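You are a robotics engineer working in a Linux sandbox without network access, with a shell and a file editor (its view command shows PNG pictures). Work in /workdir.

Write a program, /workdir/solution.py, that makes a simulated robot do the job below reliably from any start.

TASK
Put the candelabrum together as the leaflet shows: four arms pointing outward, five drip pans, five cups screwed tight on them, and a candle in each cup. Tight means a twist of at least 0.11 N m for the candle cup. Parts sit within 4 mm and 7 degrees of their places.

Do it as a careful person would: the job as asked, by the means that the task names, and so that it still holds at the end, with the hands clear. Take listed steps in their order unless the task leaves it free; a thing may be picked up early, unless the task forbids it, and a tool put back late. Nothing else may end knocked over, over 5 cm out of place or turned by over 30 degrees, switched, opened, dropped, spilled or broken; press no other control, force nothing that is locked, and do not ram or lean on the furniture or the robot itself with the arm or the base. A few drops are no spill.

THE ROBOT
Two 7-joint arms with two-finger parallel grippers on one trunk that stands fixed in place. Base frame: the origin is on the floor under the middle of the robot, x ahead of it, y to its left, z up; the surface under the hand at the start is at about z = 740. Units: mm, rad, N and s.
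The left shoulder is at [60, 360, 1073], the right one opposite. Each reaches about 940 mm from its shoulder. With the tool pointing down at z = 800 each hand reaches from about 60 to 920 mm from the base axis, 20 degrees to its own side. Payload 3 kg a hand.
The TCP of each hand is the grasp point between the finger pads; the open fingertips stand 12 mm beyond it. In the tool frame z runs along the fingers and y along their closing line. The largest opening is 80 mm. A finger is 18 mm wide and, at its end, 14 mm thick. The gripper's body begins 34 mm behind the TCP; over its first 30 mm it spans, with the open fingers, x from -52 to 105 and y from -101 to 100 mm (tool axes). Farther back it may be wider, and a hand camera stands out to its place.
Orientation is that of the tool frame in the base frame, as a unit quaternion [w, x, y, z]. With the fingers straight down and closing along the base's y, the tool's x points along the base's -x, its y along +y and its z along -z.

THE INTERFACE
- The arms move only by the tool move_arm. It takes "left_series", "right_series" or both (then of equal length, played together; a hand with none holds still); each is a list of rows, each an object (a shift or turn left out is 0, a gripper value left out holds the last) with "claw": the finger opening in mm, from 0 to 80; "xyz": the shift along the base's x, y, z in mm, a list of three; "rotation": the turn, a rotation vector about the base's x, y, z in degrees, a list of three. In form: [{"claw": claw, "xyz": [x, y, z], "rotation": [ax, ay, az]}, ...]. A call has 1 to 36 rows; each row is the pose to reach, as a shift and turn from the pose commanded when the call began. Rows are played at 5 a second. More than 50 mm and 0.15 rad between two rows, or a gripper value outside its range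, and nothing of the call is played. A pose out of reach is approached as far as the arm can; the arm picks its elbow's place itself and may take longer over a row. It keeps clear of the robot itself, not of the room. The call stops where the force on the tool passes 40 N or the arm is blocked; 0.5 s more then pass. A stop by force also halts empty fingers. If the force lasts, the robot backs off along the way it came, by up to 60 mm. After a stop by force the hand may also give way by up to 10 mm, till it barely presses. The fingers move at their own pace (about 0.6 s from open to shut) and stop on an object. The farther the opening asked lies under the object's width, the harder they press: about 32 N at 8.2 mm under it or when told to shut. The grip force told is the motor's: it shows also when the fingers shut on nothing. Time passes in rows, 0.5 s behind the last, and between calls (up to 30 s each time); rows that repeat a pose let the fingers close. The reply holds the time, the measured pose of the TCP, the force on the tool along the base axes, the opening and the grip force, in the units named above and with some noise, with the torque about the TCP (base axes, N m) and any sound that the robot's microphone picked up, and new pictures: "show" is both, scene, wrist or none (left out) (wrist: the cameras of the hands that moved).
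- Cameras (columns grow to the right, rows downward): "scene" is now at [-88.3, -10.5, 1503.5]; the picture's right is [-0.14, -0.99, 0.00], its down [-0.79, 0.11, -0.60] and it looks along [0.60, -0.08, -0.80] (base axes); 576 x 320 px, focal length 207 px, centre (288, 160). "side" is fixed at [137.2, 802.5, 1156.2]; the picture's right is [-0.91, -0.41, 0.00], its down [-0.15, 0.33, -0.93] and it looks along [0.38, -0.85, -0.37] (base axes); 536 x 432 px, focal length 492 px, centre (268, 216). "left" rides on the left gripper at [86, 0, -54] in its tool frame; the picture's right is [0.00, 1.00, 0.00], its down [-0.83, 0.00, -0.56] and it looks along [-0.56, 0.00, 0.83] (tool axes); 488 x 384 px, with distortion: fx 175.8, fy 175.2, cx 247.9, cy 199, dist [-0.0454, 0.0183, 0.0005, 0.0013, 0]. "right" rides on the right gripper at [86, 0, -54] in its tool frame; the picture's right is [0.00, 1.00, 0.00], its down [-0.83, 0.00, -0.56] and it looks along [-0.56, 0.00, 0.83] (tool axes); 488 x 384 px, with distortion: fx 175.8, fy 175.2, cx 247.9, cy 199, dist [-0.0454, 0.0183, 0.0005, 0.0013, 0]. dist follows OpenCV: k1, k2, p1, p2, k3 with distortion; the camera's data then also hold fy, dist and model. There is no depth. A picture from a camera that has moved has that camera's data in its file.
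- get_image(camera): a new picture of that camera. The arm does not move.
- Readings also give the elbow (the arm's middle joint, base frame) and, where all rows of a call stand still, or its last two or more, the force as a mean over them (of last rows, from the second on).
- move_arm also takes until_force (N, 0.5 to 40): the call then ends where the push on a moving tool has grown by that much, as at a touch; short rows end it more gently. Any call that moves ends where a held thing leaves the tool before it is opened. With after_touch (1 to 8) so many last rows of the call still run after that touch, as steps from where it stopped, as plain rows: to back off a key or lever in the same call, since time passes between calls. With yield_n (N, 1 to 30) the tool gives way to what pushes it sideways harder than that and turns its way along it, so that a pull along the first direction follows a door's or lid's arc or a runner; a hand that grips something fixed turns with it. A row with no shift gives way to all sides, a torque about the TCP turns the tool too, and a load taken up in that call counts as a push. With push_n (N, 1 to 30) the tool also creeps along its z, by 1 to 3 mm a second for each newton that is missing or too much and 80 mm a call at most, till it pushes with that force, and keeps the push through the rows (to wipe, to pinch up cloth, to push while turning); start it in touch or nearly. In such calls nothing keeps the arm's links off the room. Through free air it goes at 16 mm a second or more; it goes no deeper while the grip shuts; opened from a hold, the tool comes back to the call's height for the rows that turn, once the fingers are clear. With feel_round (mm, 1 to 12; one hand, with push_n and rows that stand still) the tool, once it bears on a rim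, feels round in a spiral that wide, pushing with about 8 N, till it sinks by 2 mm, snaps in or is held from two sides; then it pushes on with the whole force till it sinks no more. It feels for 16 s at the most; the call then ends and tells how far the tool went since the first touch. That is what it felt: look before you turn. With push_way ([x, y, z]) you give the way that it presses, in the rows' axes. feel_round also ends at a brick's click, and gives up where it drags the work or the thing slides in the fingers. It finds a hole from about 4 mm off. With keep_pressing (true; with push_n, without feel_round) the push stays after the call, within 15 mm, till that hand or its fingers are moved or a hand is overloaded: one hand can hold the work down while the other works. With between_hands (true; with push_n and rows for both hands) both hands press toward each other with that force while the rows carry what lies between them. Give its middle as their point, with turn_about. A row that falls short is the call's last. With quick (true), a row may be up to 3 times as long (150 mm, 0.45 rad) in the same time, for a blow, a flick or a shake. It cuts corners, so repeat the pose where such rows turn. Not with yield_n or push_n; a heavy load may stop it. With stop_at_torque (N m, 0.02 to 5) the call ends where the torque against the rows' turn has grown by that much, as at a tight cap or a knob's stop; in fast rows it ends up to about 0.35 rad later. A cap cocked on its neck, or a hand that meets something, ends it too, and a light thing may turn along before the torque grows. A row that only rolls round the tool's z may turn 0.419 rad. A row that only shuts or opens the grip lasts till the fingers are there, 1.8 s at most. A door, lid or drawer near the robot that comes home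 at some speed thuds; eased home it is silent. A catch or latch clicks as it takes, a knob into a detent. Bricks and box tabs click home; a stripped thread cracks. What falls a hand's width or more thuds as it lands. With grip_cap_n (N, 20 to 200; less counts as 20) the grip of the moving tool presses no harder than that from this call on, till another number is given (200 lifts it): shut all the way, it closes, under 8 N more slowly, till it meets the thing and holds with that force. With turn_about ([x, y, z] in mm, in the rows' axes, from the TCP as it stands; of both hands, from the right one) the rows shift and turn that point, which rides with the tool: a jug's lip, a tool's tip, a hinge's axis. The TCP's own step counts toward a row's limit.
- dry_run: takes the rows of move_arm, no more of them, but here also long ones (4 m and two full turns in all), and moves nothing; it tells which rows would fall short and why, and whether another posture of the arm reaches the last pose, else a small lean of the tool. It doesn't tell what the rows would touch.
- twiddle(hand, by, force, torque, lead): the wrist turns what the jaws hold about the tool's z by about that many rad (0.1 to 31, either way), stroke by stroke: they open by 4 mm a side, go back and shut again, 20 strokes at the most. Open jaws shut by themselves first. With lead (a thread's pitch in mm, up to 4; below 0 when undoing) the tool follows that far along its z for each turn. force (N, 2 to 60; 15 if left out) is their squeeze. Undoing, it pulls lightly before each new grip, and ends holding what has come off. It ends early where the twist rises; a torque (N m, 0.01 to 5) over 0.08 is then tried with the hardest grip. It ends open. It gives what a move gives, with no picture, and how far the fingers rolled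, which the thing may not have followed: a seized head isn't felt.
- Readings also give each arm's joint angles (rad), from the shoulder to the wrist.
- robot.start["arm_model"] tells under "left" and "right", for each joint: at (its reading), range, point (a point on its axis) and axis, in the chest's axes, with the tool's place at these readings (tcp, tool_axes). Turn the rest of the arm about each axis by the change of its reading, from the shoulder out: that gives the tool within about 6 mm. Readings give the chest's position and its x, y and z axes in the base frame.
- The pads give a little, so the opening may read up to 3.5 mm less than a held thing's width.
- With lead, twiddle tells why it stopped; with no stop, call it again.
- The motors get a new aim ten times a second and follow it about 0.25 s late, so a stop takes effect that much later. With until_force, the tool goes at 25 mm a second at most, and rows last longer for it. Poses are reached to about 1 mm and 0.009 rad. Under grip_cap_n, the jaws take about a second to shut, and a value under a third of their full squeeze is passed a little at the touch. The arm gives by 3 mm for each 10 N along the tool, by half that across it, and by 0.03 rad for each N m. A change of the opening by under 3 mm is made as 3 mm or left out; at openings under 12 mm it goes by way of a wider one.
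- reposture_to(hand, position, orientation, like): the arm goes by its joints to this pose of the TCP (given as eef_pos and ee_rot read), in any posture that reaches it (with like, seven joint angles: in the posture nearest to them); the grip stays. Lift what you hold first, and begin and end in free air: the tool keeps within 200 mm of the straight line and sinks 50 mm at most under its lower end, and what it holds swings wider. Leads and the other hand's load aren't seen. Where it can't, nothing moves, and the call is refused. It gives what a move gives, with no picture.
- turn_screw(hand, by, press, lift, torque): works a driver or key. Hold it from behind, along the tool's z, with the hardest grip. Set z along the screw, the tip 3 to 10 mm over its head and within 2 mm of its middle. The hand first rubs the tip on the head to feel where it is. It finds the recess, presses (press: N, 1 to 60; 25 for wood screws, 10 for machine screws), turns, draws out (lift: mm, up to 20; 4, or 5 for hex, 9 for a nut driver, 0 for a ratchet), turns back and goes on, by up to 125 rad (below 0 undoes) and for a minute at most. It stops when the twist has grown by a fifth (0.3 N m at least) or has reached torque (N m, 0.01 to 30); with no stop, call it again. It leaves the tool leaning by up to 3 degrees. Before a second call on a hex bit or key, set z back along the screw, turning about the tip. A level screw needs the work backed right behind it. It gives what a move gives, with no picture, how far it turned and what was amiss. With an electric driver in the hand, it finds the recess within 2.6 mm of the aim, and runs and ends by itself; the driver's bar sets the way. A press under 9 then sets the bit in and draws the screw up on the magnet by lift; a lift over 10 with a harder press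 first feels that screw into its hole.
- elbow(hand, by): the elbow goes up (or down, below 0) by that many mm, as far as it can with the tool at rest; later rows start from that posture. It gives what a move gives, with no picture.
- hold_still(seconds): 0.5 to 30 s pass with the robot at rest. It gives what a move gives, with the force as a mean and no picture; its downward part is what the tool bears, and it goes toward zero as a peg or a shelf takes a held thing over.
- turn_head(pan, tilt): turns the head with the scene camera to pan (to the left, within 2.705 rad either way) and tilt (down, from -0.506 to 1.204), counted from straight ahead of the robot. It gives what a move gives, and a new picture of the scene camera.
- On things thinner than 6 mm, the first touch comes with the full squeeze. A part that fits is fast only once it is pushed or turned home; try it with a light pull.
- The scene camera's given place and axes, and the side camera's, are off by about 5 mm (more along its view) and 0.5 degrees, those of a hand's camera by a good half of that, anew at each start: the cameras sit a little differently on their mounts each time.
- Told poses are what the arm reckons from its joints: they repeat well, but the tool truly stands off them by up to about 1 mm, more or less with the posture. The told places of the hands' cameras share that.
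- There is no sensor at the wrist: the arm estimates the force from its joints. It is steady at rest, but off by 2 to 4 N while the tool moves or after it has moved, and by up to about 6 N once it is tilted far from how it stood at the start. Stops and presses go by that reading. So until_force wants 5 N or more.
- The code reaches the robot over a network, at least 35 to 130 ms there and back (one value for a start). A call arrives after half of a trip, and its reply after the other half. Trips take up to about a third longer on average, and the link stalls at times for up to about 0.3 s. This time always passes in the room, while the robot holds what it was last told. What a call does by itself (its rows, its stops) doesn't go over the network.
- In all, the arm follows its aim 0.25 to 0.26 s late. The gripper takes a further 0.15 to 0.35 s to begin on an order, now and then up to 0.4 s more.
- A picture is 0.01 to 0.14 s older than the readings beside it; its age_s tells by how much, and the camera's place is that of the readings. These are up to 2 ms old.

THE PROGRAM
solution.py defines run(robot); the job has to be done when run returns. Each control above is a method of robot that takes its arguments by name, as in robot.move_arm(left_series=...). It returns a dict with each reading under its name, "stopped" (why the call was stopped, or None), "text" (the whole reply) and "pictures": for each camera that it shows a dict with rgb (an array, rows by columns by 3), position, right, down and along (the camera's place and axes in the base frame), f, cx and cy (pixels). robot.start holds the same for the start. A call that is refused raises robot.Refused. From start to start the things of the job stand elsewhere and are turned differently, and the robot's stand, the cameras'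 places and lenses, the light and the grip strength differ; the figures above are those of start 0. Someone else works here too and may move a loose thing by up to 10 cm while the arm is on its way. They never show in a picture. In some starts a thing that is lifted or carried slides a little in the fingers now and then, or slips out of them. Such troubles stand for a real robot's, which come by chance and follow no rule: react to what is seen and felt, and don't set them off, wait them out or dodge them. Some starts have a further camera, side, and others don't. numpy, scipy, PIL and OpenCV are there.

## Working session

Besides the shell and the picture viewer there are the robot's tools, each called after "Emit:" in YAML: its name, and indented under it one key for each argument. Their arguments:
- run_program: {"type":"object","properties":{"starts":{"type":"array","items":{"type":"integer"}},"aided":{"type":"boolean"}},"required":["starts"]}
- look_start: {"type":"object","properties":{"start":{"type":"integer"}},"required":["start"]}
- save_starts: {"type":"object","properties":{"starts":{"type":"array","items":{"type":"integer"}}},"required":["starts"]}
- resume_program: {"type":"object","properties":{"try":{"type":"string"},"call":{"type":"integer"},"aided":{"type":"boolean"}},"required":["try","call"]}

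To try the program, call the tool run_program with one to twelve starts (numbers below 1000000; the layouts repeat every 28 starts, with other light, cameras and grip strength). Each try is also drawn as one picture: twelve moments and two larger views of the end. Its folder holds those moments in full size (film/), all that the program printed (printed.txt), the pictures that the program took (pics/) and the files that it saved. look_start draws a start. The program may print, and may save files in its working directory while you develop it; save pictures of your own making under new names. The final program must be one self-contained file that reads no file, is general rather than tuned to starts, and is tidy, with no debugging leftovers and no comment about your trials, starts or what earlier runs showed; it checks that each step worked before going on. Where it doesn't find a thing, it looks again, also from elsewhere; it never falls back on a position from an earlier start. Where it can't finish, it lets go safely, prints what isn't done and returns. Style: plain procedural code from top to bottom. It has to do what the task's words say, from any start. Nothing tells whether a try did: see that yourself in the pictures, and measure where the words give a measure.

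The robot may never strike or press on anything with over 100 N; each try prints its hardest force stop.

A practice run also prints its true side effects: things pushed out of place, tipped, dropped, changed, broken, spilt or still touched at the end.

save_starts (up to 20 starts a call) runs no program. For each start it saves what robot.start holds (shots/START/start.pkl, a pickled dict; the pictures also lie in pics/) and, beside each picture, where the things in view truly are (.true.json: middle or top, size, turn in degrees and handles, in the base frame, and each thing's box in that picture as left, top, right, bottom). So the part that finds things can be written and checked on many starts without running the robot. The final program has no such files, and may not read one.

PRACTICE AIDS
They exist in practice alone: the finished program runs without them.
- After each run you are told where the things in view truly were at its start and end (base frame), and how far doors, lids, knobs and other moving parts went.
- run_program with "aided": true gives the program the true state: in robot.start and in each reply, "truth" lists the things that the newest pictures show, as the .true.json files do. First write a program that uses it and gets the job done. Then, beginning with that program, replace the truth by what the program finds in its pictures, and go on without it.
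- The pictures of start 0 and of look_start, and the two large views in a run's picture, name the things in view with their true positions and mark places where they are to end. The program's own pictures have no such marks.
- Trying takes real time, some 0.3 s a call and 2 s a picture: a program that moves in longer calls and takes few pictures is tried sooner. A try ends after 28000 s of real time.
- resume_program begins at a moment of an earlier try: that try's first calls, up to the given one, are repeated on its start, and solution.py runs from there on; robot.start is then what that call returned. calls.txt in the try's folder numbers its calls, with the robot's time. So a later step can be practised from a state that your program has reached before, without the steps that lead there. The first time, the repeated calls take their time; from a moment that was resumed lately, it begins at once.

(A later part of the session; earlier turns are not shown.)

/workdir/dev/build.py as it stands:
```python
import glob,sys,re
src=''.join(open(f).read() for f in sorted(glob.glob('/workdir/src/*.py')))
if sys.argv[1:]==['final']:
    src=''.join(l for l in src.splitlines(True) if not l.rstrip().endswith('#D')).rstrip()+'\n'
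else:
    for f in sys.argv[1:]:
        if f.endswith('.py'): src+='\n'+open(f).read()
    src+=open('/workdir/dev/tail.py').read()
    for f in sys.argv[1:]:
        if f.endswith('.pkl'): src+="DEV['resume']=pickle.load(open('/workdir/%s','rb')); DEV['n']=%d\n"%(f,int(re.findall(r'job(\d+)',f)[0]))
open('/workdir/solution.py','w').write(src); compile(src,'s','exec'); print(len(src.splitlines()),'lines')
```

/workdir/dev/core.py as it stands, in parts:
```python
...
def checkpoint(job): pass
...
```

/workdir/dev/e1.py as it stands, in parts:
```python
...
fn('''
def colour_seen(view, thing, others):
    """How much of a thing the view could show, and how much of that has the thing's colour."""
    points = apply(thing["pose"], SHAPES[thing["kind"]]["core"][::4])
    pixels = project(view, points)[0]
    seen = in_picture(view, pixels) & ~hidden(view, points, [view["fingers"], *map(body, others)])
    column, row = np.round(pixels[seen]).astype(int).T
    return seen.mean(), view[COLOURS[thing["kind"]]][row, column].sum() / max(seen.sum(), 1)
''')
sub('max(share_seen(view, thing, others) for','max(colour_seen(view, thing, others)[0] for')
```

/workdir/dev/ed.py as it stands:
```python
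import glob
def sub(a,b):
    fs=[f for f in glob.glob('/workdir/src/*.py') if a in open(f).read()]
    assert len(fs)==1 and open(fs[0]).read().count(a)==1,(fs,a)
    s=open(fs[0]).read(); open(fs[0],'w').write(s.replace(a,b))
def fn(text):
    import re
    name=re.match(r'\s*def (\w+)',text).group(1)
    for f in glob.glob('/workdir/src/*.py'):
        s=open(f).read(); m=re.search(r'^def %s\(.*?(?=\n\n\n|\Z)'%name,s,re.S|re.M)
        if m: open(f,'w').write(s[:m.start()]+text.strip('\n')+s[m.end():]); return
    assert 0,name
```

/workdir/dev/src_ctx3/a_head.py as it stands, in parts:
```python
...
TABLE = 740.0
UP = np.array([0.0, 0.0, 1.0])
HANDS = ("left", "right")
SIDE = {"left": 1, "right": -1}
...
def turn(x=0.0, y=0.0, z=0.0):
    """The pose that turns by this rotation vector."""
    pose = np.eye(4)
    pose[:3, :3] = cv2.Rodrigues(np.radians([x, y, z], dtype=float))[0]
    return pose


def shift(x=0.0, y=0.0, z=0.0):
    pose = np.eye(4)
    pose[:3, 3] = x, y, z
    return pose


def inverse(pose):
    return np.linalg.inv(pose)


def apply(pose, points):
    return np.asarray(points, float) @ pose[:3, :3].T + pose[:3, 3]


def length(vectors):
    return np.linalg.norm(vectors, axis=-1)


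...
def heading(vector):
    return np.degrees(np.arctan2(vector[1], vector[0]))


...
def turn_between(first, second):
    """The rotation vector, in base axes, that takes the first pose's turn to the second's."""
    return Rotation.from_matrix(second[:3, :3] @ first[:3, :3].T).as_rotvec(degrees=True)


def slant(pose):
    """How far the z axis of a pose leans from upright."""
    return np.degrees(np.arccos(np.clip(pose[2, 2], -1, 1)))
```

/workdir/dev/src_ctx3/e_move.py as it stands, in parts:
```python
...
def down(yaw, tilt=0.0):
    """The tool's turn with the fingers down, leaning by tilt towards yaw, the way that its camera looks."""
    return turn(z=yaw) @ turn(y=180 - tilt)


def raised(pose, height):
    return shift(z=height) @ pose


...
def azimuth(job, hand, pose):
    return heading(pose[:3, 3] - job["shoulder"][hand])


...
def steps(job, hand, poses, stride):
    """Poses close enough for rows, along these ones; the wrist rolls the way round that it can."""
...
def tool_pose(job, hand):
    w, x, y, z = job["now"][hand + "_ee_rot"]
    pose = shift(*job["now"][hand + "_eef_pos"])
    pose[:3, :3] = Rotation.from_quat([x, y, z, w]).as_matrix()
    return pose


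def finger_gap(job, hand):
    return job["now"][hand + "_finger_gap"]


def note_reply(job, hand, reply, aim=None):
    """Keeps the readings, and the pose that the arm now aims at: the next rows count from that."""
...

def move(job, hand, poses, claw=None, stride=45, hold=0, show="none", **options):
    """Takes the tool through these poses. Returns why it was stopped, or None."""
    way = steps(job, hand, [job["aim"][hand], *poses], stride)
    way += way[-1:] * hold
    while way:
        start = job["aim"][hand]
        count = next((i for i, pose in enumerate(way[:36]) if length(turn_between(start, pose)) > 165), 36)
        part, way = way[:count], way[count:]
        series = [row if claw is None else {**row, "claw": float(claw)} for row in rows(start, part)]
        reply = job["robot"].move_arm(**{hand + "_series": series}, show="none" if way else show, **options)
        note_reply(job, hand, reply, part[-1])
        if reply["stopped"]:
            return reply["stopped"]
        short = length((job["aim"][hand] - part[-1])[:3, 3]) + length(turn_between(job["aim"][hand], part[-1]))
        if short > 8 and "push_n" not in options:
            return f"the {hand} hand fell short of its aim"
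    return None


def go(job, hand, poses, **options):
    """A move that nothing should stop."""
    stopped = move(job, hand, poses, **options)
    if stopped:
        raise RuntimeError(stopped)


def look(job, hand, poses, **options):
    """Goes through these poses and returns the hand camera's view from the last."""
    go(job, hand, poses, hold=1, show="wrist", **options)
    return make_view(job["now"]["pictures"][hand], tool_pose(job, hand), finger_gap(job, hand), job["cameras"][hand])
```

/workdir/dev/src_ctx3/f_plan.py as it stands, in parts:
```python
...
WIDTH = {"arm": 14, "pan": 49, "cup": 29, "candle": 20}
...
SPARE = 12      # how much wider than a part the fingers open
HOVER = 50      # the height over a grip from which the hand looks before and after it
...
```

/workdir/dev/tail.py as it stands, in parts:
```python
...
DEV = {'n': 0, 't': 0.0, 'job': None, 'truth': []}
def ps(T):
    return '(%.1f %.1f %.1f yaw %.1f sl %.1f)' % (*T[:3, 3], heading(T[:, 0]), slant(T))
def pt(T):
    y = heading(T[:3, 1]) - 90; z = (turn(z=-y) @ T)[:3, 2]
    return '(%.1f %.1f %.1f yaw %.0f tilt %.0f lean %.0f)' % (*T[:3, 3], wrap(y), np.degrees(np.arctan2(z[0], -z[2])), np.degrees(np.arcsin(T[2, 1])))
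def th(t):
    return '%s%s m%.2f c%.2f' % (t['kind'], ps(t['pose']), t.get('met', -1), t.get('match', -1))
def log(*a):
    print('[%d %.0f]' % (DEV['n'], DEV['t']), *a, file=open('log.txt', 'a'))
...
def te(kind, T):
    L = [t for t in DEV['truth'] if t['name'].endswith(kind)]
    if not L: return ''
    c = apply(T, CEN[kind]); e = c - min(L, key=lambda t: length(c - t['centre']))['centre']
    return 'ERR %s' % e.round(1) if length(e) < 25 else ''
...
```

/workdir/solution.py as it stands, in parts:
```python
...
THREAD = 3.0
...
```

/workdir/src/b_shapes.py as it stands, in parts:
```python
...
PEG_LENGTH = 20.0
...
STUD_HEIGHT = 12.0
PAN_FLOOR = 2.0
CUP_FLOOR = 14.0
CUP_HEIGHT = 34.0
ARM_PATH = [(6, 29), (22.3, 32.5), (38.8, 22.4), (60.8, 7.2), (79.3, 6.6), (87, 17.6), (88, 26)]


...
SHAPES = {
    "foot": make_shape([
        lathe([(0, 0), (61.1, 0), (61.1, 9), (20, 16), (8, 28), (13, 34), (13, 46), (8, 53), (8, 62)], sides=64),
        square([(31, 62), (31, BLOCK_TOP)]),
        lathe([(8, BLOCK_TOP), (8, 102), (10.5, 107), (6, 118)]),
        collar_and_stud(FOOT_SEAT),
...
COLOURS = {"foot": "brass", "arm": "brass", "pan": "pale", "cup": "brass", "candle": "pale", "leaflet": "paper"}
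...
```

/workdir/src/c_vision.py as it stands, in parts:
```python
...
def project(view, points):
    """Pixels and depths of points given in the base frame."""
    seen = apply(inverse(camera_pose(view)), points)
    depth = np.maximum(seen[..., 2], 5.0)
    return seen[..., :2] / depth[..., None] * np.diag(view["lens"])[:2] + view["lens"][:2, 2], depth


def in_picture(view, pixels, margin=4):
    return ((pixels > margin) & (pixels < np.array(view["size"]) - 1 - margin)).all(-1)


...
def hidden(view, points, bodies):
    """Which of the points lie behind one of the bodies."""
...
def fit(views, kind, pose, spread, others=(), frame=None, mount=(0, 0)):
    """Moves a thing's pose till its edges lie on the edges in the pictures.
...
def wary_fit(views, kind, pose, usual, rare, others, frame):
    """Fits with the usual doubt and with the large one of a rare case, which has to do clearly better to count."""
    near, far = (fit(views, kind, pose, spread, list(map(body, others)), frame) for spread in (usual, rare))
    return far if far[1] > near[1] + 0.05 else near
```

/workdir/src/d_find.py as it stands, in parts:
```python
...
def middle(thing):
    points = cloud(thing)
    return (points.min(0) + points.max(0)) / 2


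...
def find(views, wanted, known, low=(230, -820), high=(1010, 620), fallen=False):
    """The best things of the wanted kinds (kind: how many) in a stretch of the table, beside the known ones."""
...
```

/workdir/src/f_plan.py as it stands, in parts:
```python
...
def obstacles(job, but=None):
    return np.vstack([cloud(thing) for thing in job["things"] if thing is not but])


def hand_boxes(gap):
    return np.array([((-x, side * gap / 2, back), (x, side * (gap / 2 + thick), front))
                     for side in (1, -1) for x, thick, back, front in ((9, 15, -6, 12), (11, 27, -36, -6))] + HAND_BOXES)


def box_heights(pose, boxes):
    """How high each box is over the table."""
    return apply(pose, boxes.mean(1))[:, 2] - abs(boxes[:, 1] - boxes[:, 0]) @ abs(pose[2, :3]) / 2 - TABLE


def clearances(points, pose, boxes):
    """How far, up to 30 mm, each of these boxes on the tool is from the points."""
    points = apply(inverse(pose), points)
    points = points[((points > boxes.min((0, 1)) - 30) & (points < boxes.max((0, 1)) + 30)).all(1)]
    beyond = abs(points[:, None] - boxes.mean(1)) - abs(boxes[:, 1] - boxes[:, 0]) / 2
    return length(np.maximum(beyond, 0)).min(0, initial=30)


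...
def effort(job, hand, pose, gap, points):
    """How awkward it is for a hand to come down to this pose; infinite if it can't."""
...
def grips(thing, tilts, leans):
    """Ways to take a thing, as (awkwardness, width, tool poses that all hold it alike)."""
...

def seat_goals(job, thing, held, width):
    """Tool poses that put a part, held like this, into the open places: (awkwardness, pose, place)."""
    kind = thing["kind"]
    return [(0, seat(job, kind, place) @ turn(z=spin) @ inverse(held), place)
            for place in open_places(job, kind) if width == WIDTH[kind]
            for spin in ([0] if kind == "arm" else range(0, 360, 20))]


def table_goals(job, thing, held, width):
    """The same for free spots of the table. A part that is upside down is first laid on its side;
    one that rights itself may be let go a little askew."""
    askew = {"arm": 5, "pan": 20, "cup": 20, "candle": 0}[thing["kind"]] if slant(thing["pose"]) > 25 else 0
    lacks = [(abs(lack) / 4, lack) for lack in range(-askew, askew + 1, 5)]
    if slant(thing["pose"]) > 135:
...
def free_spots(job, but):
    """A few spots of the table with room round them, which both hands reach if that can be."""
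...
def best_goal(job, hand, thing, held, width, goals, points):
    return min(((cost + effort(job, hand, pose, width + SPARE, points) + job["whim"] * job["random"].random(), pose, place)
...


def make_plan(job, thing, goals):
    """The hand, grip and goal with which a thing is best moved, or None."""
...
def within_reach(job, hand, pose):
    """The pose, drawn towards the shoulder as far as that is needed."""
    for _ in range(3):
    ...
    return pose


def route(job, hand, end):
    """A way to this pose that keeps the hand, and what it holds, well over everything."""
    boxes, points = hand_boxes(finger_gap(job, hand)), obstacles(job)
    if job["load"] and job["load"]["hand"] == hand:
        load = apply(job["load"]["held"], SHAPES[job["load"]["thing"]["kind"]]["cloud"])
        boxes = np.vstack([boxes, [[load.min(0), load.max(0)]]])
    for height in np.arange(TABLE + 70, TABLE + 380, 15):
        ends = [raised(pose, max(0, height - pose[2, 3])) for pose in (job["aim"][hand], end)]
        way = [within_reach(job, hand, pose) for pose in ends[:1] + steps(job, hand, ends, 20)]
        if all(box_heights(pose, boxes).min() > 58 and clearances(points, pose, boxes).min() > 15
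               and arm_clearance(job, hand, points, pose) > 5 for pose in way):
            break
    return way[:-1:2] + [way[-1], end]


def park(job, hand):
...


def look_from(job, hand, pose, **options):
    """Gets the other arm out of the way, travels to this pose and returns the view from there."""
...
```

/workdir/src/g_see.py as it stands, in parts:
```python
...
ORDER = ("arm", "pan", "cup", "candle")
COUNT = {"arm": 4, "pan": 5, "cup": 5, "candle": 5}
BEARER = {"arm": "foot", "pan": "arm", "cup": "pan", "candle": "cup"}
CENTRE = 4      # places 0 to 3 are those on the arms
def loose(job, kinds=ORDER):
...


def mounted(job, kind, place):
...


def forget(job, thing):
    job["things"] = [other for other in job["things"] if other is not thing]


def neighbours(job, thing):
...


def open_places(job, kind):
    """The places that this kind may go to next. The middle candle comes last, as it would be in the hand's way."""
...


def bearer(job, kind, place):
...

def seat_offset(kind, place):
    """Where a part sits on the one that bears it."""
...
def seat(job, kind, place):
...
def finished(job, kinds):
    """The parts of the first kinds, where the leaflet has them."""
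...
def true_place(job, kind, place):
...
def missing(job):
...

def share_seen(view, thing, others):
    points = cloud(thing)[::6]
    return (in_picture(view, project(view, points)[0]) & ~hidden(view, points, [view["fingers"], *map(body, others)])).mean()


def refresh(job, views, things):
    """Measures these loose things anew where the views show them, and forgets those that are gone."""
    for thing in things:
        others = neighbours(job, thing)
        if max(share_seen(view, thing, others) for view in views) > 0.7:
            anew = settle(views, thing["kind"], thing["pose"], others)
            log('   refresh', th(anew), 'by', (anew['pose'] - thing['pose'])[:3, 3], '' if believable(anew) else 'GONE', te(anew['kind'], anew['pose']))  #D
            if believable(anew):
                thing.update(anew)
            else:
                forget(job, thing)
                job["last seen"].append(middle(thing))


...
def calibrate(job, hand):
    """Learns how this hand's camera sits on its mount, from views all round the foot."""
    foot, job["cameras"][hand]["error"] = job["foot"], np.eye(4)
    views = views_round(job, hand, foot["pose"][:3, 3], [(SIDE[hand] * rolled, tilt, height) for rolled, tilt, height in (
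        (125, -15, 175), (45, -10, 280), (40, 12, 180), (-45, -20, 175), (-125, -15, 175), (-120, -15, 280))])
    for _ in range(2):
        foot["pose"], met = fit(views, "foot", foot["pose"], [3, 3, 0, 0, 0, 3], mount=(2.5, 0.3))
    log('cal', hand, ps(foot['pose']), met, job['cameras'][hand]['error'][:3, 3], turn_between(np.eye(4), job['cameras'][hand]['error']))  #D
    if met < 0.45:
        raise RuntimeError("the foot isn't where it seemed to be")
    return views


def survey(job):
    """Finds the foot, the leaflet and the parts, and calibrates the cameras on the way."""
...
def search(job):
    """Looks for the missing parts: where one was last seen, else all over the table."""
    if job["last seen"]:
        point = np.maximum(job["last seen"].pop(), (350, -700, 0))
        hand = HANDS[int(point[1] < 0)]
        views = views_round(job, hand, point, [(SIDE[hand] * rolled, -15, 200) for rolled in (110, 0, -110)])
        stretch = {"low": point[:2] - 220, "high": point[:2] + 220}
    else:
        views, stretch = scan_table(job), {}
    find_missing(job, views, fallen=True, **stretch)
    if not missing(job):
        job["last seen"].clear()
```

```bash
cd /workdir/dev && cat > e2.py <<'EOF'
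from ed import *
sub('def share_seen(','def colour_seen(')
fn('''
def colour_seen(view, thing, others):
    """How much of a thing the view could show, and how much of that has the thing's colour."""
    points = apply(thing["pose"], SHAPES[thing["kind"]]["core"][::4])
    pixels = project(view, points)[0]
    seen = in_picture(view, pixels) & ~hidden(view, points, [view["fingers"], *map(body, others)])
    column, row = np.round(pixels[seen]).astype(int).T
    return seen.mean(), view[COLOURS[thing["kind"]]][row, column].sum() / max(seen.sum(), 1)
''')
sub('max(share_seen(view, thing, others) for','max(colour_seen(view, thing, others)[0] for')
fn('''
def views_round(job, hand, point, stands, back=0):
    """Views of a point from these (roll, tilt, height over the table) stands, made higher where things are near."""
    views, points = [], obstacles(job)
    for rolled, tilt, height in stands:
        pose = shift(point[0], point[1], TABLE + height)
        rolled = SIDE[hand] * (rolled - 45) + 4 * job["whim"] * job["random"].uniform(-1, 1)
        pose = pose @ down(azimuth(job, hand, pose) + rolled, tilt) @ shift(back)
        while effort(job, hand, within_reach(job, hand, pose), 80, points) > 7 and pose[2, 3] < TABLE + 300:
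            pose = raised(pose, 20)
        views.append(look_from(job, hand, pose, claw=80))
    return views
''')
sub('''[(SIDE[hand] * rolled, tilt, height) for rolled, tilt, height in (
        (125, -15, 175), (45, -10, 280), (40, 12, 180), (-45, -20, 175), (-125, -15, 175), (-120, -15, 280))])''',
'''[
        (125, -15, 175), (45, -10, 280), (40, 12, 180), (-45, -20, 175), (-125, -15, 175), (-120, -15, 280)])''')
sub('[(SIDE[hand] * rolled, -15, 200) for rolled in (110, 0, -110)]','[(rolled, -15, 200) for rolled in (110, 0, -110)]')
sub('''def forget(job, thing):''','''def among(thing, things):
    return any(other is thing for other in things)


def forget(job, thing):''')
sub('''def move(job, hand, poses, claw=None, stride=45, hold=0, show="none", **options):
    """Takes the tool through these poses. Returns why it was stopped, or None."""
    way = steps(job, hand, [job["aim"][hand], *poses], stride)
''','''def carries(job, hand):
    return job["load"] is not None and job["load"]["hand"] == hand


def move(job, hand, poses, claw=None, stride=45, hold=0, show="none", **options):
    """Takes the tool through these poses. Returns why it was stopped, or None."""
    way = steps(job, hand, [job["aim"][hand], *poses], min(stride, 30) if carries(job, hand) else stride)
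''')
sub('''        if reply["stopped"]:
            return reply["stopped"]
''','''        if carries(job, hand) and finger_gap(job, hand) < 4:
            job["last seen"].append((job["aim"][hand] if reply["stopped"] else start)[:3, 3])
            job["load"] = None
            raise RuntimeError("the part isn't in the fingers")
        if reply["stopped"]:
            return reply["stopped"]
''')
sub('''    if job["load"] and job["load"]["hand"] == hand:
        load = apply''','''    if carries(job, hand):
        load = apply''')
fn('''
def seat_goals(job, thing, held, width):
    """Tool poses that put a part, held like this, into the open places: (awkwardness, pose, place).

    Not every cup's thread takes the middle stud, so each cup is tried there till one does."""
    kind, places = thing["kind"], open_places(job, thing["kind"])
    if kind == "cup" and CENTRE in places[1:]:
        places = places[:-1] if thing.get("outer") else [CENTRE]
    strays = [other["pose"][:3, 3] for other in loose(job) if other is not thing]
    places = [place for place in places if all(length(seat(job, kind, place)[:3, 3] - at) > 25 for at in strays)]
    return [(0, seat(job, kind, place) @ turn(z=spin) @ inverse(held), place)
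            for place in places if width == WIDTH[kind] for spin in ([0] if kind == "arm" else range(0, 360, 20))]
''')
EOF
python3 e2.py
cd .. && cat >> src/g_see.py <<'EOF'
def shift_mounted(job, thing, pose):
    """Gives the foot, or a part on it, a new pose; what is joined to it moves along."""
    change = pose @ inverse(thing["pose"])
    for part in job["things"]:
        joined = "place" in part and (thing is job["foot"] or part["place"] == thing["place"] and part["kind"] != "arm")
        if joined or part is thing:
            part["pose"] = change @ part["pose"]


def measure_mounted(job, views, thing):
    """Measures the foot or a part on it anew.
    Returns how far it stands over its place, which is infinite if the views don't show it there."""
    kind, others = thing["kind"], neighbours(job, thing)
    if job["load"]:
        others.append({"kind": job["load"]["thing"]["kind"], "pose": views[-1]["tool"] @ job["load"]["held"]})
    sideways, spin = {"foot": (2, 1), "arm": (1.5, 2.5)}.get(kind, (3, 0))
    slack = kind == "cup" and thing["place"] not in job["tight"]
    usual, rare = ([sideways, sideways, height, 0, 0, spin] for height in (2 if slack else 0.3, 4))
    pose, met = wary_fit(views, kind, thing["pose"], usual, rare, others, shift(*thing["pose"][:3, 3]))
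    shown, coloured = np.transpose([colour_seen(view, {"kind": kind, "pose": pose}, others) for view in views])
    log('   mounted', kind, thing.get('place'), ps(pose), 'met %.2f shown %.2f col %.2f' % (met, shown.max(), shown @ coloured / max(shown.sum(), 1e-9)), 'by', (pose - thing['pose'])[:3, 3], te(kind, pose))  #D
    if met < 0.33 or shown @ coloured <= 0.55 * shown.sum():
        return np.inf
    proud = pose[2, 3] - thing["pose"][2, 3]
    shift_mounted(job, thing, raised(pose, -proud))
    return proud


def check_mounted(job, views, part):
    """Forgets a part that isn't at its place; one that stands too high there counts as loose again."""
    proud = measure_mounted(job, views, part)
    covered = any(mounted(job, kind, part["place"]) for kind in ORDER[ORDER.index(part["kind"]) + 1:])
    if proud == np.inf:
        forget(job, part)
    elif proud > 3 + THREAD * (part["kind"] == "cup") and not covered:
        log('   PROUD', part['kind'], part['place'], proud)  #D
        del part["place"]
        part["pose"] = raised(part["pose"], proud)


def review(job):
    """Looks at the candelabrum from all round and sets right what is known of it."""
    foot, lacking = job["foot"], missing(job)
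    centre = foot["pose"][:3, 3]
    views = views_round(job, HANDS[int(centre[1] < 0)], centre, [(rolled, 0, 200) for rolled in (120, 0, -120)], 60)
    if measure_mounted(job, views, foot) > 4:
        found = find(views, {"foot": 1}, [], centre[:2] - 160, centre[:2] + 160)
        if not found:
            raise RuntimeError("the foot wasn't found again")
        quarters = round((heading(foot["pose"][:, 0]) - heading(found[0]["pose"][:, 0])) / 90)
        shift_mounted(job, foot, found[0]["pose"] @ turn(z=90 * quarters))
    for kind in ORDER:
        for part in filter(None, [mounted(job, kind, place) for place in range(COUNT[kind])]):
            check_mounted(job, views, part)
        for place in range(COUNT[kind]):
            borne = bearer(job, kind, place)["kind"] == BEARER[kind] or (kind, place) == ("pan", CENTRE)
            if borne and kind in missing(job) and not mounted(job, kind, place):
                pose = bearer(job, kind, place)["pose"] @ seat_offset(kind, place)
                job["things"].append({"kind": kind, "pose": pose, "place": place})
                check_mounted(job, views, job["things"][-1])
    if sum(missing(job).values()) > sum(lacking.values()):
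        log('   LOST', missing(job))  #D
        job["last seen"].append(centre)


EOF
python3 - <<'EOF'
import sys; sys.path.insert(0,'/workdir/dev')
from ed import *
sub('CUP_HEIGHT = 34.0\n','CUP_HEIGHT = 34.0\nTHREAD = 3.0            # how far a cup is screwed down\n')
EOF
cat > src/h_job.py <<'EOF'
# ---------------------------------------------------------------- handling the parts

# How far a part goes down into its place before it rests there, or before its thread begins.
DEPTH = {"arm": PEG_LENGTH, "pan": STUD_HEIGHT, "cup": STUD_HEIGHT - PAN_FLOOR - THREAD,
         "candle": CUP_HEIGHT - CUP_FLOOR}
TOUCH = 7       # N
TIGHT = 0.2     # N m


def measure_load(job, view):
    """Finds out how the part sits in the fingers now: it may have slid or turned between them."""
    load, tool = job["load"], view["tool"]
    kind, pose = load["thing"]["kind"], tool @ load["held"]
    if abs(finger_gap(job, load["hand"]) - load["width"]) > 4.5:
        raise RuntimeError(f"the {kind} isn't rightly in the fingers")
    others, rare = neighbours(job, {"kind": kind, "pose": pose}), [2, 0.7, 4, 1.2, 6, 0.8]
    best, met = wary_fit([view], kind, pose, [0.3, 0.7, 0.3, 1.2, 0.4, 0.8], rare, others, tool)
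    for swing in (-24, -12, 12, 24) if met < 0.55 else ():
        swung = fit([view], kind, tool @ turn(y=swing) @ load["held"], rare, list(map(body, others)), tool)
        best, met = swung if swung[1] > met + 0.08 else (best, met)
    log('   held', kind, 'gap', finger_gap(job, load['hand']), 'met %.2f' % met, 'by', (inverse(tool) @ best - load['held'])[:3, 3], turn_between(load['held'], inverse(tool) @ best), te(kind, best))  #D
    load["held"] = inverse(tool) @ best


def pick_up(job, plan):
    """Looks at the part from two places close by, takes it and lifts it."""
    hand, thing, opening = plan["hand"], plan["thing"], plan["width"] + SPARE
    before, hover = thing["pose"], raised(plan["grip"], HOVER)
    aside = min((raised(hover @ shift(y=side), height) for side in (70, -70) for height in (25, 60, 140)),
                key=lambda pose: effort(job, hand, pose, opening, obstacles(job)) + pose[2, 3] / 30)
    views = [look_from(job, hand, pose, claw=opening) for pose in (aside, hover)]
    refresh(job, views, [thing] + [other for other in neighbours(job, thing) if among(other, loose(job))])
    grip = turn(z=turn_between(before, thing["pose"])[2]) @ plan["grip"]
    grip[:3, 3] = (thing["pose"] @ inverse(before) @ plan["grip"])[:3, 3]
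    grip = raised(grip, max(0, 1.5 - box_heights(grip, hand_boxes(opening)).min()))
    if not among(thing, job["things"]) or length((grip - plan["grip"])[:3, 3]) > 12:
        raise RuntimeError(f"the {thing['kind']} isn't where it was")
    if clearances(obstacles(job, thing), grip, hand_boxes(opening)).min() < 1.5:
        raise RuntimeError(f"there is no room for this grip on the {thing['kind']}")
    go(job, hand, [raised(grip, 32)], stride=15)
    if move(job, hand, [grip], stride=5, until_force=TOUCH + 2) and job["aim"][hand][2, 3] > grip[2, 3] + 3:
        raise RuntimeError(f"the hand met something on its way down to the {thing['kind']}")
    go(job, hand, [job["aim"][hand]], claw=0, hold=2)
    forget(job, thing)
    held = inverse(tool_pose(job, hand)) @ thing["pose"]
    held[1, 3] = (inverse(grip) @ thing["pose"])[1, 3]
    job["load"] = {**plan, "held": held}
    go(job, hand, [raised(grip, 24)], stride=8)
    measure_load(job, look(job, hand, [within_reach(job, hand, raised(grip, 62))], stride=20))


def touch_down(job, hand, goal, force=TOUCH):
    """Sinks till the held part touches, or till it is well past the goal. Returns how far it is over the goal."""
    here = job["aim"][hand]
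    stopped = move(job, hand, [raised(here, goal[2, 3] - here[2, 3] - 9)], stride=2, until_force=force)
    log('   lowered', (tool_pose(job, hand) - goal)[:3, 3], job['now'][hand + '_wrist_force'], bool(stopped))  #D
    return tool_pose(job, hand)[2, 3] - goal[2, 3] if stopped else -np.inf


def lower(job, hand, goal, depth):
    """Brings the held part just over its goal, makes up for what the arm is off there, and touches down."""
    go(job, hand, [raised(goal, depth + 14), raised(goal, depth + 6)], stride=15)
    note_reply(job, hand, job["now"])
    go(job, hand, [raised(goal, depth + 3)], stride=2)
    return touch_down(job, hand, goal)


def let_go(job):
    """Opens the fingers and lifts the hand. Returns the part and a view of it."""
    load, hand, thing = job["load"], job["load"]["hand"], job["load"]["thing"]
    thing["pose"] = tool_pose(job, hand) @ load["held"]
    job["things"].append(thing)
    job["load"] = None
    go(job, hand, [job["aim"][hand]], claw=load["width"] + SPARE, hold=2)
    go(job, hand, [raised(job["aim"][hand], 25)], stride=10)
    return thing, look(job, hand, [within_reach(job, hand, raised(job["aim"][hand], HOVER - 25))])


def set_down(job):
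    """Puts the held part on a free spot of the table."""
    load, hand = job["load"], job["load"]["hand"]
    job["spots"] = free_spots(job, None)
    cost, goal, _ = best_goal(job, hand, load["thing"], load["held"], load["width"], table_goals, obstacles(job))
    if cost == np.inf:
        goal = shift(*job["spots"][0]) @ down(0)
        lowest = apply(goal @ load["held"], SHAPES[load["thing"]["kind"]]["cloud"])[:, 2].min()
        goal = raised(goal, max(TABLE - lowest, 12))
    log('  set down', pt(goal), cost)  #D
    go(job, hand, route(job, hand, raised(goal, 40)))
    if lower(job, hand, goal, 15) == -np.inf and touch_down(job, hand, raised(goal, -30)) == -np.inf:
        raise RuntimeError("the table wasn't felt")
    thing, view = let_go(job)
    refresh(job, [view], [thing])


def aim_at_place(job):
    """Looks at the held part and at its place from just over it, and works out the goal anew."""
    load, hand, place = job["load"], job["load"]["hand"], job["load"]["place"]
    kind, goal = load["thing"]["kind"], load["goal"]
    ahead = 0 if kind == "arm" else 25 * np.cross(goal[:3, 1], UP)
    view = look_from(job, hand, shift(*ahead + (DEPTH[kind] + 28) * UP) @ goal)
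    measure_load(job, view)
    if abs(measure_mounted(job, [view], bearer(job, kind, place))) > 5:
        raise RuntimeError(f"the place for the {kind} isn't where it was")
    target = seat(job, kind, place)
    spin = 0 if kind == "arm" else heading(goal[:, 1]) - heading((target @ inverse(load["held"]))[:, 1])
    load["goal"] = target @ turn(z=spin) @ inverse(load["held"])
    log('   goal', pt(load['goal']), 'target', ps(target))  #D
    if clearances(obstacles(job), load["goal"], hand_boxes(load["width"] + SPARE)).min() < 0.5:
        raise RuntimeError(f"the {kind} sits too far askew in the fingers")


def insert(job):
    """Lowers the held part into its place, feeling for the hole where it stays on the rim."""
    load, hand, kind = job["load"], job["load"]["hand"], job["load"]["thing"]["kind"]
    for _ in range(3):
        aim_at_place(job)
        goal = raised(load["goal"], THREAD * (kind == "cup"))
        left = lower(job, hand, goal, DEPTH[kind])
        if left > DEPTH[kind] / 2:
            move(job, hand, [job["aim"][hand]], hold=2, push_n=TOUCH, feel_round=2.5, push_way=[0, 0, -1])
            note_reply(job, hand, job["now"])
            log('   FELT', (tool_pose(job, hand) - goal)[:3, 3], job['now'][hand + '_wrist_force'])  #D
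        if left > 2.5:
            go(job, hand, [raised(job["aim"][hand], 2)])
            left = touch_down(job, hand, goal, TOUCH + 3)
        if -7 < left < 3.5:
            return
        go(job, hand, [raised(job["aim"][hand], DEPTH[kind] + 10 - max(left, -9))], stride=8)
    raise RuntimeError(f"the {kind} won't go into its place")


def holds_pull(job, hand):
    """Whether the held part stays where it is under a light pull; if it doesn't, it is lifted off."""
    seated = job["aim"][hand]
    stopped = move(job, hand, [raised(seated, 9)], stride=1.5, until_force=TOUCH + 2)
    log('   PULL', (tool_pose(job, hand) - seated)[:3, 3], job['now'][hand + '_wrist_force'], bool(stopped))  #D
    go(job, hand, [seated if stopped else raised(seated, 25)], stride=4)
    return bool(stopped)


def put_in(job):
    """Puts the held part into its place, lets go and sees that it sits there."""
    load, hand, thing = job["load"], job["load"]["hand"], job["load"]["thing"]
    kind = thing["kind"]
    insert(job)
    if (kind, load["place"]) == ("cup", CENTRE) and not holds_pull(job, hand):
        thing["outer"] = True
        cost, goal, place = best_goal(job, hand, thing, load["held"], load["width"], seat_goals, obstacles(job))
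        if cost == np.inf or place == CENTRE:
            raise RuntimeError("the cup's thread doesn't take the middle stud")
        load.update(goal=goal, place=place)
        insert(job)
    place = load["place"]
    if kind == "cup":
        job["tight"].discard(place)
    if kind == "candle" and place != CENTRE:
        # An arm has play in its socket; the candle serves to set it straight.
        true = true_place(job, kind, place)
        astray = true[:3, 1] @ (true - seat(job, kind, place))[:3, 3]
        move(job, hand, [shift(*astray * true[:3, 1]) @ job["aim"][hand]], stride=2, until_force=TOUCH)
    thing, view = let_go(job)
    thing.update(place=place, pose=bearer(job, kind, place)["pose"] @ seat_offset(kind, place))
    if measure_mounted(job, [view], thing) > 3 + THREAD * (kind == "cup"):
        raise RuntimeError(f"the {kind} doesn't sit in its place")


def screw(job, hand, point, by, torque):
    """Turns what lies between the fingers at this point. Returns whether its twist rose to the torque."""
    here = job["aim"][hand]
    move(job, hand, [shift(*point - here[:3, 3]) @ here], stride=5, until_force=TOUCH + 2)
    if job["aim"][hand][2, 3] > point[2] + 3:
        raise RuntimeError("the hand met something on its way down to the cup")
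    note_reply(job, hand, job["robot"].twiddle(hand=hand, by=by, force=20, torque=torque, lead=1.0))
    log('   twiddle', hand, by, torque, job['now'].get('fingers rolled'), job['now'].get('strokes'), tool_pose(job, hand)[:3, 3] - point, slant(tool_pose(job, hand)).round(1), finger_gap(job, hand))  #D
    return "rose to the torque" in str(job["now"]["stopped"])


def tighten(job, cup):
    """Screws a cup down till it twice stands the twist. One that only spins counts as loose again."""
    points, opening, grip_height = obstacles(job, cup), WIDTH["cup"] + SPARE + 4, CUP_HEIGHT - 3
    over = shift(*cup["pose"][:3, 3] + grip_height * UP)
    stands = {hand: over @ down(azimuth(job, hand, over) - 45 * SIDE[hand]) for hand in HANDS}
    hand = min(HANDS, key=lambda hand: effort(job, hand, stands[hand], opening, points)
               + length((job["aim"][hand] - over)[:3, 3]) / 500 + job["whim"] * job["random"].random())
    if min(clearances(points, over @ down(yaw), hand_boxes(opening)).min() for yaw in range(0, 360, 10)) < 1:
        raise RuntimeError("there is no room to turn the cup")
    if measure_mounted(job, [look_from(job, hand, raised(stands[hand], HOVER), claw=opening)], cup) > THREAD + 3.5:
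        raise RuntimeError("the cup isn't on its stud")
    point = cup["pose"][:3, 3] + grip_height * UP
    go(job, hand, [shift(*point - over[:3, 3] + 24 * UP) @ stands[hand]], stride=15)
    stood = 0
    for by, torque in ((17, TIGHT), (6, TIGHT), (3, TIGHT), (3, 0.75 * TIGHT), (3, 0.75 * TIGHT)):
        if stood < 2:
            stood += screw(job, hand, point + THREAD * (by > 6) * UP, by, torque)
    go(job, hand, [raised(job["aim"][hand], 25)], claw=opening, stride=10)
    proud = measure_mounted(job, [look_from(job, hand, raised(stands[hand], HOVER))], cup)
    if not stood:
        cup["outer"] = cup.pop("place") == CENTRE
    if stood < 2 or proud > THREAD - 0.5:
        raise RuntimeError("the cup didn't get tight")
    job["tight"].add(cup["place"])


# ---------------------------------------------------------------- the job

def hemmed_in(job, thing):
    """Whether the parts that are mounted before this one would keep the hands from it."""
    points = np.vstack([obstacles(job, thing), *map(cloud, finished(job, ORDER[:ORDER.index(thing["kind"]) + 1]))])
    return not any(effort(job, hand, pose, width + SPARE, points) < 4
                   for _, width, poses in grips(thing, (-24, -12, 0, 12), [0]) for pose in poses for hand in HANDS)


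def move_part(job, kind):
    """Mounts a part of this kind, or first moves one to where it can be taken better."""
    centre = job["foot"]["pose"][:3, 3]
    near = [thing for thing in loose(job) if length(middle(thing) - centre) < 200 and hemmed_in(job, thing)]
    parts = sorted(loose(job, [kind]), key=lambda thing: (not among(thing, near), -middle(thing)[1]))
    choices = [(thing, table_goals) for thing in near if thing["kind"] != kind and kind == "arm"]
    choices += product(parts, (seat_goals, table_goals))
    for thing, goals in sorted(choices, key=lambda choice: choice[0].get("tries", 0) // 2):
        if goals is table_goals:
            job["spots"] = free_spots(job, thing)
        plan = make_plan(job, thing, goals)
        if plan:
            log('PLAN', th(thing), plan['hand'], pt(plan['grip']), '->', plan['place'], pt(plan['goal']), 'cost %.1f' % plan['cost'])  #D
            thing["tries"] = thing.get("tries", 0) + 1
            pick_up(job, plan)
            (set_down if plan["place"] is None else put_in)(job)
            return
        log('no plan', th(thing), goals.__name__)  #D
    raise RuntimeError(f"no hand gets at a {kind}")


def slack_cups(job):
    return [cup for place in range(5) if place not in job["tight"] and (cup := mounted(job, "cup", place))]


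def stage(job):
    """The kind whose turn it is, or None when all are in their places and the cups are tight."""
    return next((kind for kind in ORDER if open_places(job, kind) or kind == "cup" and slack_cups(job)), None)


def next_step(job):
    """Does the next thing that is to be done. Returns False when there is none."""
    kind = stage(job)
    if not job["surveyed"]:
        survey(job)
    elif job["reviewed"] != kind:
        log('REVIEW', kind)  #D
        review(job)
        job["reviewed"] = stage(job)
    elif kind is None:
        return False
    elif kind == "cup" and slack_cups(job):
        log('TIGHTEN', slack_cups(job)[0]['place'])  #D
        tighten(job, slack_cups(job)[0])
    elif missing(job) and (job["last seen"] or job["scans"] < 2 or not loose(job, [kind])):
        log('SEARCH', missing(job), job['last seen'])  #D
        search(job)
        if not loose(job, [kind]):
            raise RuntimeError(f"no {kind} was found")
    else:
        move_part(job, kind)
    return True


def recover(job):
    """After a mishap: lifts the hands and puts down what is still held."""
    for hand in HANDS:
        if job["aim"][hand][2, 3] < TABLE + 260:
            move(job, hand, [within_reach(job, hand, raised(job["aim"][hand], 40))], stride=10)
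    if job["load"]:
        set_down(job)


def work(job):
    """Goes on step by step while the job gets ahead. Returns the last mishap if it had to give up."""
    mishap, upset, best, idle = "the job didn't get ahead", False, 0, 0
    while idle < 36:
        done = sum("place" in thing for thing in job["things"]) + len(job["tight"])
        best, idle = max(best, done), 0 if done > best else idle + 1
        job["whim"] = min(idle // 5, 4)
        try:
            if upset:
                recover(job)
            upset = False
            checkpoint(job)  #D
            if not next_step(job):
                return None
        except (RuntimeError, job["robot"].Refused) as trouble:
            log('TROUBLE', trouble)  #D
            mishap, upset, job["reviewed"] = str(trouble), True, "nothing"
    return mishap


def run(robot):
    chest = np.array(robot.start["chest position"])
    job = {"robot": robot, "aim": {}, "things": [], "wood": np.zeros((0, 3)), "load": None, "tight": set(),
           "shoulder": {hand: chest + robot.start["arm_model"][hand]["point"][0] for hand in HANDS},
           "cameras": {hand: {"error": np.eye(4)} for hand in HANDS}, "last seen": [], "scans": 0,
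           "surveyed": False, "reviewed": ORDER[0], "random": np.random.default_rng(0), "whim": 0}
    job.update(DEV.get('resume', {}))  #D
    for hand in HANDS:
        note_reply(job, hand, robot.start)
    mishap = work(job)
    try:
        if mishap:
            recover(job)
        for hand in HANDS:
            park(job, hand)
    except (RuntimeError, robot.Refused) as trouble:
        print(f"The hands couldn't be cleared: {trouble}.")
    if mishap:
        lacking = [f"{count} {kind}(s) not in place" for kind in ORDER
                   if (count := sum(not mounted(job, kind, place) for place in range(COUNT[kind])))]
        print(f"Not done: {', '.join([*lacking, f'{len(slack_cups(job))} mounted cup(s) not tight'])}; {mishap}.")
    else:
        print("The candelabrum is put together.")
EOF
tail -c 300 src/g_see.py | cat -A | tail -5; grep -n -B3 "^def shift_mounted" src/g_see.py; python3 dev/build.py
```

```text
    if sum(missing(job).values()) > sum(lacking.values()):$
        log('   LOST', missing(job))  #D$
        job["last seen"].append(centre)$
$
$
169-        job["last seen"].clear()
170-
171-
172:def shift_mounted(job, thing, pose):
1433 lines
```

Emit:
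run_program:
  starts: [0,1,3,4]
  aided: true

```text
start 0: the program ran to its end; ended at 2379 s after 684 calls; force stops 0; side effects: none; picture: runs/016_start0/film.png
truly, at the start (base frame, mm): candelabrum arm middle [551.0, 19.0, 761.0], turned 164.0 degrees; candelabrum arm middle [646.0, -182.0, 761.0], turned -19.0 degrees; candelabrum arm middle [349.0, 202.0, 766.0], turned -86.0 degrees; candelabrum arm middle [366.0, -260.0, 761.0], turned -87.0 degrees; drip pan middle [670.0, 209.0, 746.0], turned 144.0 degrees; short candle middle [330.0, -471.0, 790.0], turned -89.0 degrees; drip pan middle [394.0, 363.0, 746.0], turned -18.0 degrees; short candle middle [383.0, -469.0, 790.0], turned -89.0 degrees; drip pan middle [381.0, -150.0, 746.0], turned 98.0 degrees; short candle middle [436.0, -468.0, 790.0], turned -89.0 degrees; drip pan middle [513.0, 296.0, 746.0], turned 72.0 degrees; short candle middle [489.0, -467.0, 790.0], turned -89.0 degrees; drip pan middle [641.0, 97.0, 746.0], turned 6.0 degrees; short candle middle [542.0, -466.0, 790.0], turned -89.0 degrees; candle cup middle [296.0, -116.0, 756.0], turned -146.0 degrees; candle cup middle [615.0, -356.0, 756.0], turned 118.0 degrees
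truly, at the end (base frame, mm): candelabrum arm middle [447.0, -52.0, 824.0], turned 135.0 degrees; candelabrum arm middle [542.0, -148.0, 824.0], turned -45.0 degrees; candelabrum arm middle [447.0, -148.0, 824.0], turned -135.0 degrees; candelabrum arm middle [542.0, -52.0, 824.0], turned 45.0 degrees; drip pan middle [494.0, -100.0, 868.0], turned -112.0 degrees; short candle middle [330.0, -471.0, 790.0], turned -89.0 degrees; drip pan middle [418.0, -22.0, 840.0], turned 77.0 degrees; short candle middle [383.0, -469.0, 790.0], turned -89.0 degrees; drip pan middle [418.0, -177.0, 840.0], turned 63.0 degrees; short candle middle [436.0, -468.0, 790.0], turned -89.0 degrees; drip pan middle [572.0, -22.0, 840.0], turned 37.0 degrees; short candle middle [489.0, -467.0, 790.0], turned -89.0 degrees; drip pan middle [573.0, -179.0, 843.0], turned 152.0 degrees; short candle middle [542.0, -466.0, 790.0], turned -89.0 degrees; candle cup middle [575.0, -197.0, 854.0], turned -83.0 degrees; candle cup middle [494.0, -100.0, 880.0], turned 24.0 degrees
Not done: 1 pan(s) not in place, 1 cup(s) not in place, 5 candle(s) not in place, 1 mounted cup(s) not tight; the right hand fell short of its aim.

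start 1: the program ran to its end; ended at 2503 s after 904 calls; force stops 0; side effects: none; picture: runs/016_start1/film.png
truly, at the start (base frame, mm): candelabrum arm middle [420.0, -278.0, 761.0], turned -44.0 degrees; candelabrum arm middle [570.0, -315.0, 761.0], turned 18.0 degrees; candelabrum arm middle [436.0, 140.0, 761.0], turned 21.0 degrees; candelabrum arm middle [764.0, -107.0, 761.0], turned 141.0 degrees; drip pan middle [471.0, -98.0, 746.0], turned 170.0 degrees; short candle middle [479.0, -502.0, 790.0], turned -86.0 degrees; drip pan middle [510.0, 260.0, 746.0], turned 61.0 degrees; short candle middle [531.0, -498.0, 790.0], turned -86.0 degrees; drip pan middle [698.0, 192.0, 746.0], turned -106.0 degrees; short candle middle [584.0, -495.0, 790.0], turned -86.0 degrees; drip pan middle [791.0, 92.0, 746.0], turned 88.0 degrees; short candle middle [637.0, -491.0, 790.0], turned -86.0 degrees; drip pan middle [690.0, 302.0, 746.0], turned -136.0 degrees; short candle middle [690.0, -487.0, 790.0], turned -86.0 degrees; candle cup middle [607.0, -630.0, 756.0], turned 55.0 degrees; candle cup middle [488.0, -165.0, 756.0], turned 34.0 degrees
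truly, at the end (base frame, mm): candelabrum arm middle [643.0, -197.0, 824.0], turned -45.0 degrees; candelabrum arm middle [642.0, -102.0, 824.0], turned 45.0 degrees; candelabrum arm middle [547.0, -103.0, 824.0], turned 135.0 degrees; candelabrum arm middle [547.0, -198.0, 824.0], turned -135.0 degrees; drip pan middle [672.0, -227.0, 840.0], turned -13.0 degrees; short candle middle [479.0, -502.0, 790.0], turned -86.0 degrees; drip pan middle [672.0, -73.0, 840.0], turned -34.0 degrees; short candle middle [531.0, -498.0, 790.0], turned -86.0 degrees; drip pan middle [595.0, -150.0, 868.0], turned 104.0 degrees; short candle middle [584.0, -495.0, 790.0], turned -86.0 degrees; drip pan middle [518.0, -228.0, 840.0], turned 53.0 degrees; short candle middle [637.0, -491.0, 790.0], turned -86.0 degrees; drip pan middle [518.0, -73.0, 840.0], turned -121.0 degrees; short candle middle [690.0, -487.0, 790.0], turned -86.0 degrees; candle cup middle [449.0, 226.0, 756.0], turned 55.0 degrees; candle cup middle [672.0, -72.0, 853.0], turned 139.0 degrees
Not done: 1 cup(s) not in place, 5 candle(s) not in place, 0 mounted cup(s) not tight; the cup's thread doesn't take the middle stud.

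start 3: the program ran to its end; ended at 1452 s after 491 calls; force stops 0; side effects: none; picture: runs/016_start3/film.png
truly, at the start (base frame, mm): candelabrum arm middle [544.0, 322.0, 761.0], turned 139.0 degrees; candelabrum arm middle [430.0, -283.0, 761.0], turned -122.0 degrees; candelabrum arm middle [464.0, 262.0, 761.0], turned 90.0 degrees; candelabrum arm middle [355.0, -88.0, 761.0], turned 106.0 degrees; drip pan middle [608.0, 228.0, 746.0], turned -17.0 degrees; short candle middle [343.0, -475.0, 790.0], turned -86.0 degrees; drip pan middle [595.0, 89.0, 746.0], turned 9.0 degrees; short candle middle [396.0, -471.0, 790.0], turned -86.0 degrees; drip pan middle [445.0, 9.0, 746.0], turned 154.0 degrees; short candle middle [449.0, -468.0, 790.0], turned -86.0 degrees; drip pan middle [635.0, 18.0, 746.0], turned -87.0 degrees; short candle middle [502.0, -464.0, 790.0], turned -86.0 degrees; drip pan middle [619.0, -209.0, 746.0], turned 8.0 degrees; short candle middle [555.0, -461.0, 790.0], turned -86.0 degrees; candle cup middle [579.0, -281.0, 756.0], turned 117.0 degrees; candle cup middle [664.0, -273.0, 756.0], turned -171.0 degrees
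truly, at the end (base frame, mm): candelabrum arm middle [448.0, -52.0, 824.0], turned 135.0 degrees; candelabrum arm middle [447.0, -147.0, 824.0], turned -135.0 degrees; candelabrum arm middle [543.0, -52.0, 824.0], turned 45.0 degrees; candelabrum arm middle [543.0, -148.0, 824.0], turned -45.0 degrees; drip pan middle [572.0, -23.0, 840.0], turned -92.0 degrees; short candle middle [495.0, -101.0, 924.0], turned -1.0 degrees; drip pan middle [495.0, -101.0, 868.0], turned -46.0 degrees; short candle middle [416.0, -178.0, 896.0], turned -3.0 degrees; drip pan middle [417.0, -22.0, 840.0], turned -162.0 degrees; short candle middle [574.0, -22.0, 896.0], turned -2.0 degrees; drip pan middle [572.0, -177.0, 840.0], turned -152.0 degrees; short candle middle [417.0, -21.0, 896.0], turned 9.0 degrees; drip pan middle [418.0, -177.0, 840.0], turned -124.0 degrees; short candle middle [574.0, -179.0, 896.0], turned -12.0 degrees; candle cup middle [495.0, -100.0, 880.0], turned 88.0 degrees; candle cup middle [573.0, -178.0, 853.0], turned -57.0 degrees
The candelabrum is put together.

start 4: the program ran to its end; ended at 3055 s after 806 calls; force stops 0; side effects: none; picture: runs/016_start4/film.png
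truly, at the start (base frame, mm): candelabrum arm middle [496.0, -312.0, 761.0], turned -101.0 degrees; candelabrum arm middle [435.0, -74.0, 761.0], turned -103.0 degrees; candelabrum arm middle [567.0, 300.0, 761.0], turned -3.0 degrees; candelabrum arm middle [353.0, 16.0, 761.0], turned -80.0 degrees; drip pan middle [423.0, 227.0, 746.0], turned -130.0 degrees; short candle middle [362.0, -552.0, 790.0], turned -80.0 degrees; drip pan middle [680.0, 273.0, 746.0], turned -175.0 degrees; short candle middle [414.0, -543.0, 790.0], turned -80.0 degrees; drip pan middle [541.0, 227.0, 746.0], turned -22.0 degrees; short candle middle [466.0, -533.0, 790.0], turned -80.0 degrees; drip pan middle [698.0, 106.0, 746.0], turned -142.0 degrees; short candle middle [518.0, -524.0, 790.0], turned -80.0 degrees; drip pan middle [608.0, 90.0, 746.0], turned -88.0 degrees; short candle middle [570.0, -514.0, 790.0], turned -80.0 degrees; candle cup middle [607.0, -51.0, 756.0], turned -126.0 degrees; candle cup middle [599.0, -276.0, 756.0], turned -37.0 degrees
truly, at the end (base frame, mm): candelabrum arm middle [496.0, -103.0, 824.0], turned 136.0 degrees; candelabrum arm middle [593.0, -197.0, 824.0], turned -44.0 degrees; candelabrum arm middle [591.0, -101.0, 824.0], turned 46.0 degrees; candelabrum arm middle [498.0, -198.0, 824.0], turned -134.0 degrees; drip pan middle [622.0, -70.0, 844.0], turned 85.0 degrees; short candle middle [362.0, -552.0, 790.0], turned -80.0 degrees; drip pan middle [466.0, -74.0, 840.0], turned -131.0 degrees; short candle middle [414.0, -543.0, 790.0], turned -80.0 degrees; drip pan middle [545.0, -149.0, 868.0], turned 173.0 degrees; short candle middle [466.0, -533.0, 790.0], turned -80.0 degrees; drip pan middle [469.0, -229.0,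 840.0], turned 168.0 degrees; short candle middle [518.0, -524.0, 790.0], turned -80.0 degrees; drip pan middle [623.0, -226.0, 840.0], turned 108.0 degrees; short candle middle [570.0, -514.0, 790.0], turned -80.0 degrees; candle cup middle [637.0, -59.0, 853.0], turned -159.0 degrees; candle cup middle [465.0, -73.0, 853.0], turned -161.0 degrees
Not done: 1 pan(s) not in place, 4 cup(s) not in place, 5 candle(s) not in place, 0 mounted cup(s) not tight; no pan was found.
```

```bash
cd /workdir && for s in 0 1 3 4; do echo "== $s"; grep -c TROUBLE runs/016_start$s/log.txt; grep TROUBLE runs/016_start$s/log.txt | cut -c1-110 | head -14; tail -1 runs/016_start$s/log.txt; done
```

```text
== 0
24
[265 717] TROUBLE the cup didn't get tight
[309 956] TROUBLE the cup didn't get tight
[432 1468] TROUBLE the cup's thread doesn't take the middle stud
[478 1595] TROUBLE the pan doesn't sit in its place
[495 1654] TROUBLE no pan was found
[509 1705] TROUBLE no pan was found
[523 1757] TROUBLE no pan was found
[537 1812] TROUBLE no pan was found
[551 1865] TROUBLE no pan was found
[565 1918] TROUBLE no pan was found
[579 1975] TROUBLE no pan was found
[593 2029] TROUBLE no pan was found
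[596 2046] TROUBLE stopped in row 19 (left hand): the arm was blocked (arm near the other arm); the commanded 
[601 2065] TROUBLE the right hand fell short of its aim
[684 2379] END cpu 189
== 1
19
[133 305] TROUBLE the part isn't in the fingers
[402 1237] TROUBLE the cup's thread doesn't take the middle stud
[431 1309] TROUBLE the cup's thread doesn't take the middle stud
[460 1380] TROUBLE the cup's thread doesn't take the middle stud
[489 1453] TROUBLE the cup's thread doesn't take the middle stud
[518 1524] TROUBLE the cup's thread doesn't take the middle stud
[550 1601] TROUBLE the cup's thread doesn't take the middle stud
[580 1676] TROUBLE the cup's thread doesn't take the middle stud
[609 1748] TROUBLE the cup's thread doesn't take the middle stud
[639 1822] TROUBLE the cup's thread doesn't take the middle stud
[661 1876] TROUBLE the part isn't in the fingers
[690 1963] TROUBLE the cup's thread doesn't take the middle stud
[716 2025] TROUBLE the cup's thread doesn't take the middle stud
[744 2096] TROUBLE the cup's thread doesn't take the middle stud
[904 2503] END cpu 186
== 3
0
[491 1452] END cpu 98
== 4
20
[66 177] TROUBLE the part isn't in the fingers
[119 305] TROUBLE the part isn't in the fingers
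[300 713] TROUBLE the part isn't in the fingers
[349 988] TROUBLE the cup didn't get tight
[435 1413] TROUBLE the cup didn't get tight
[449 1454] TROUBLE the part isn't in the fingers
[468 1652] TROUBLE the cup didn't get tight
[515 1895] TROUBLE the cup didn't get tight
[527 1927] TROUBLE the part isn't in the fingers
[545 2118] TROUBLE the cup didn't get tight
[592 2367] TROUBLE the cup didn't get tight
[630 2484] TROUBLE the cup won't go into its place
[671 2608] TROUBLE no pan was found
[696 2672] TROUBLE the place for the cup isn't where it was
[806 3055] END cpu 190
```

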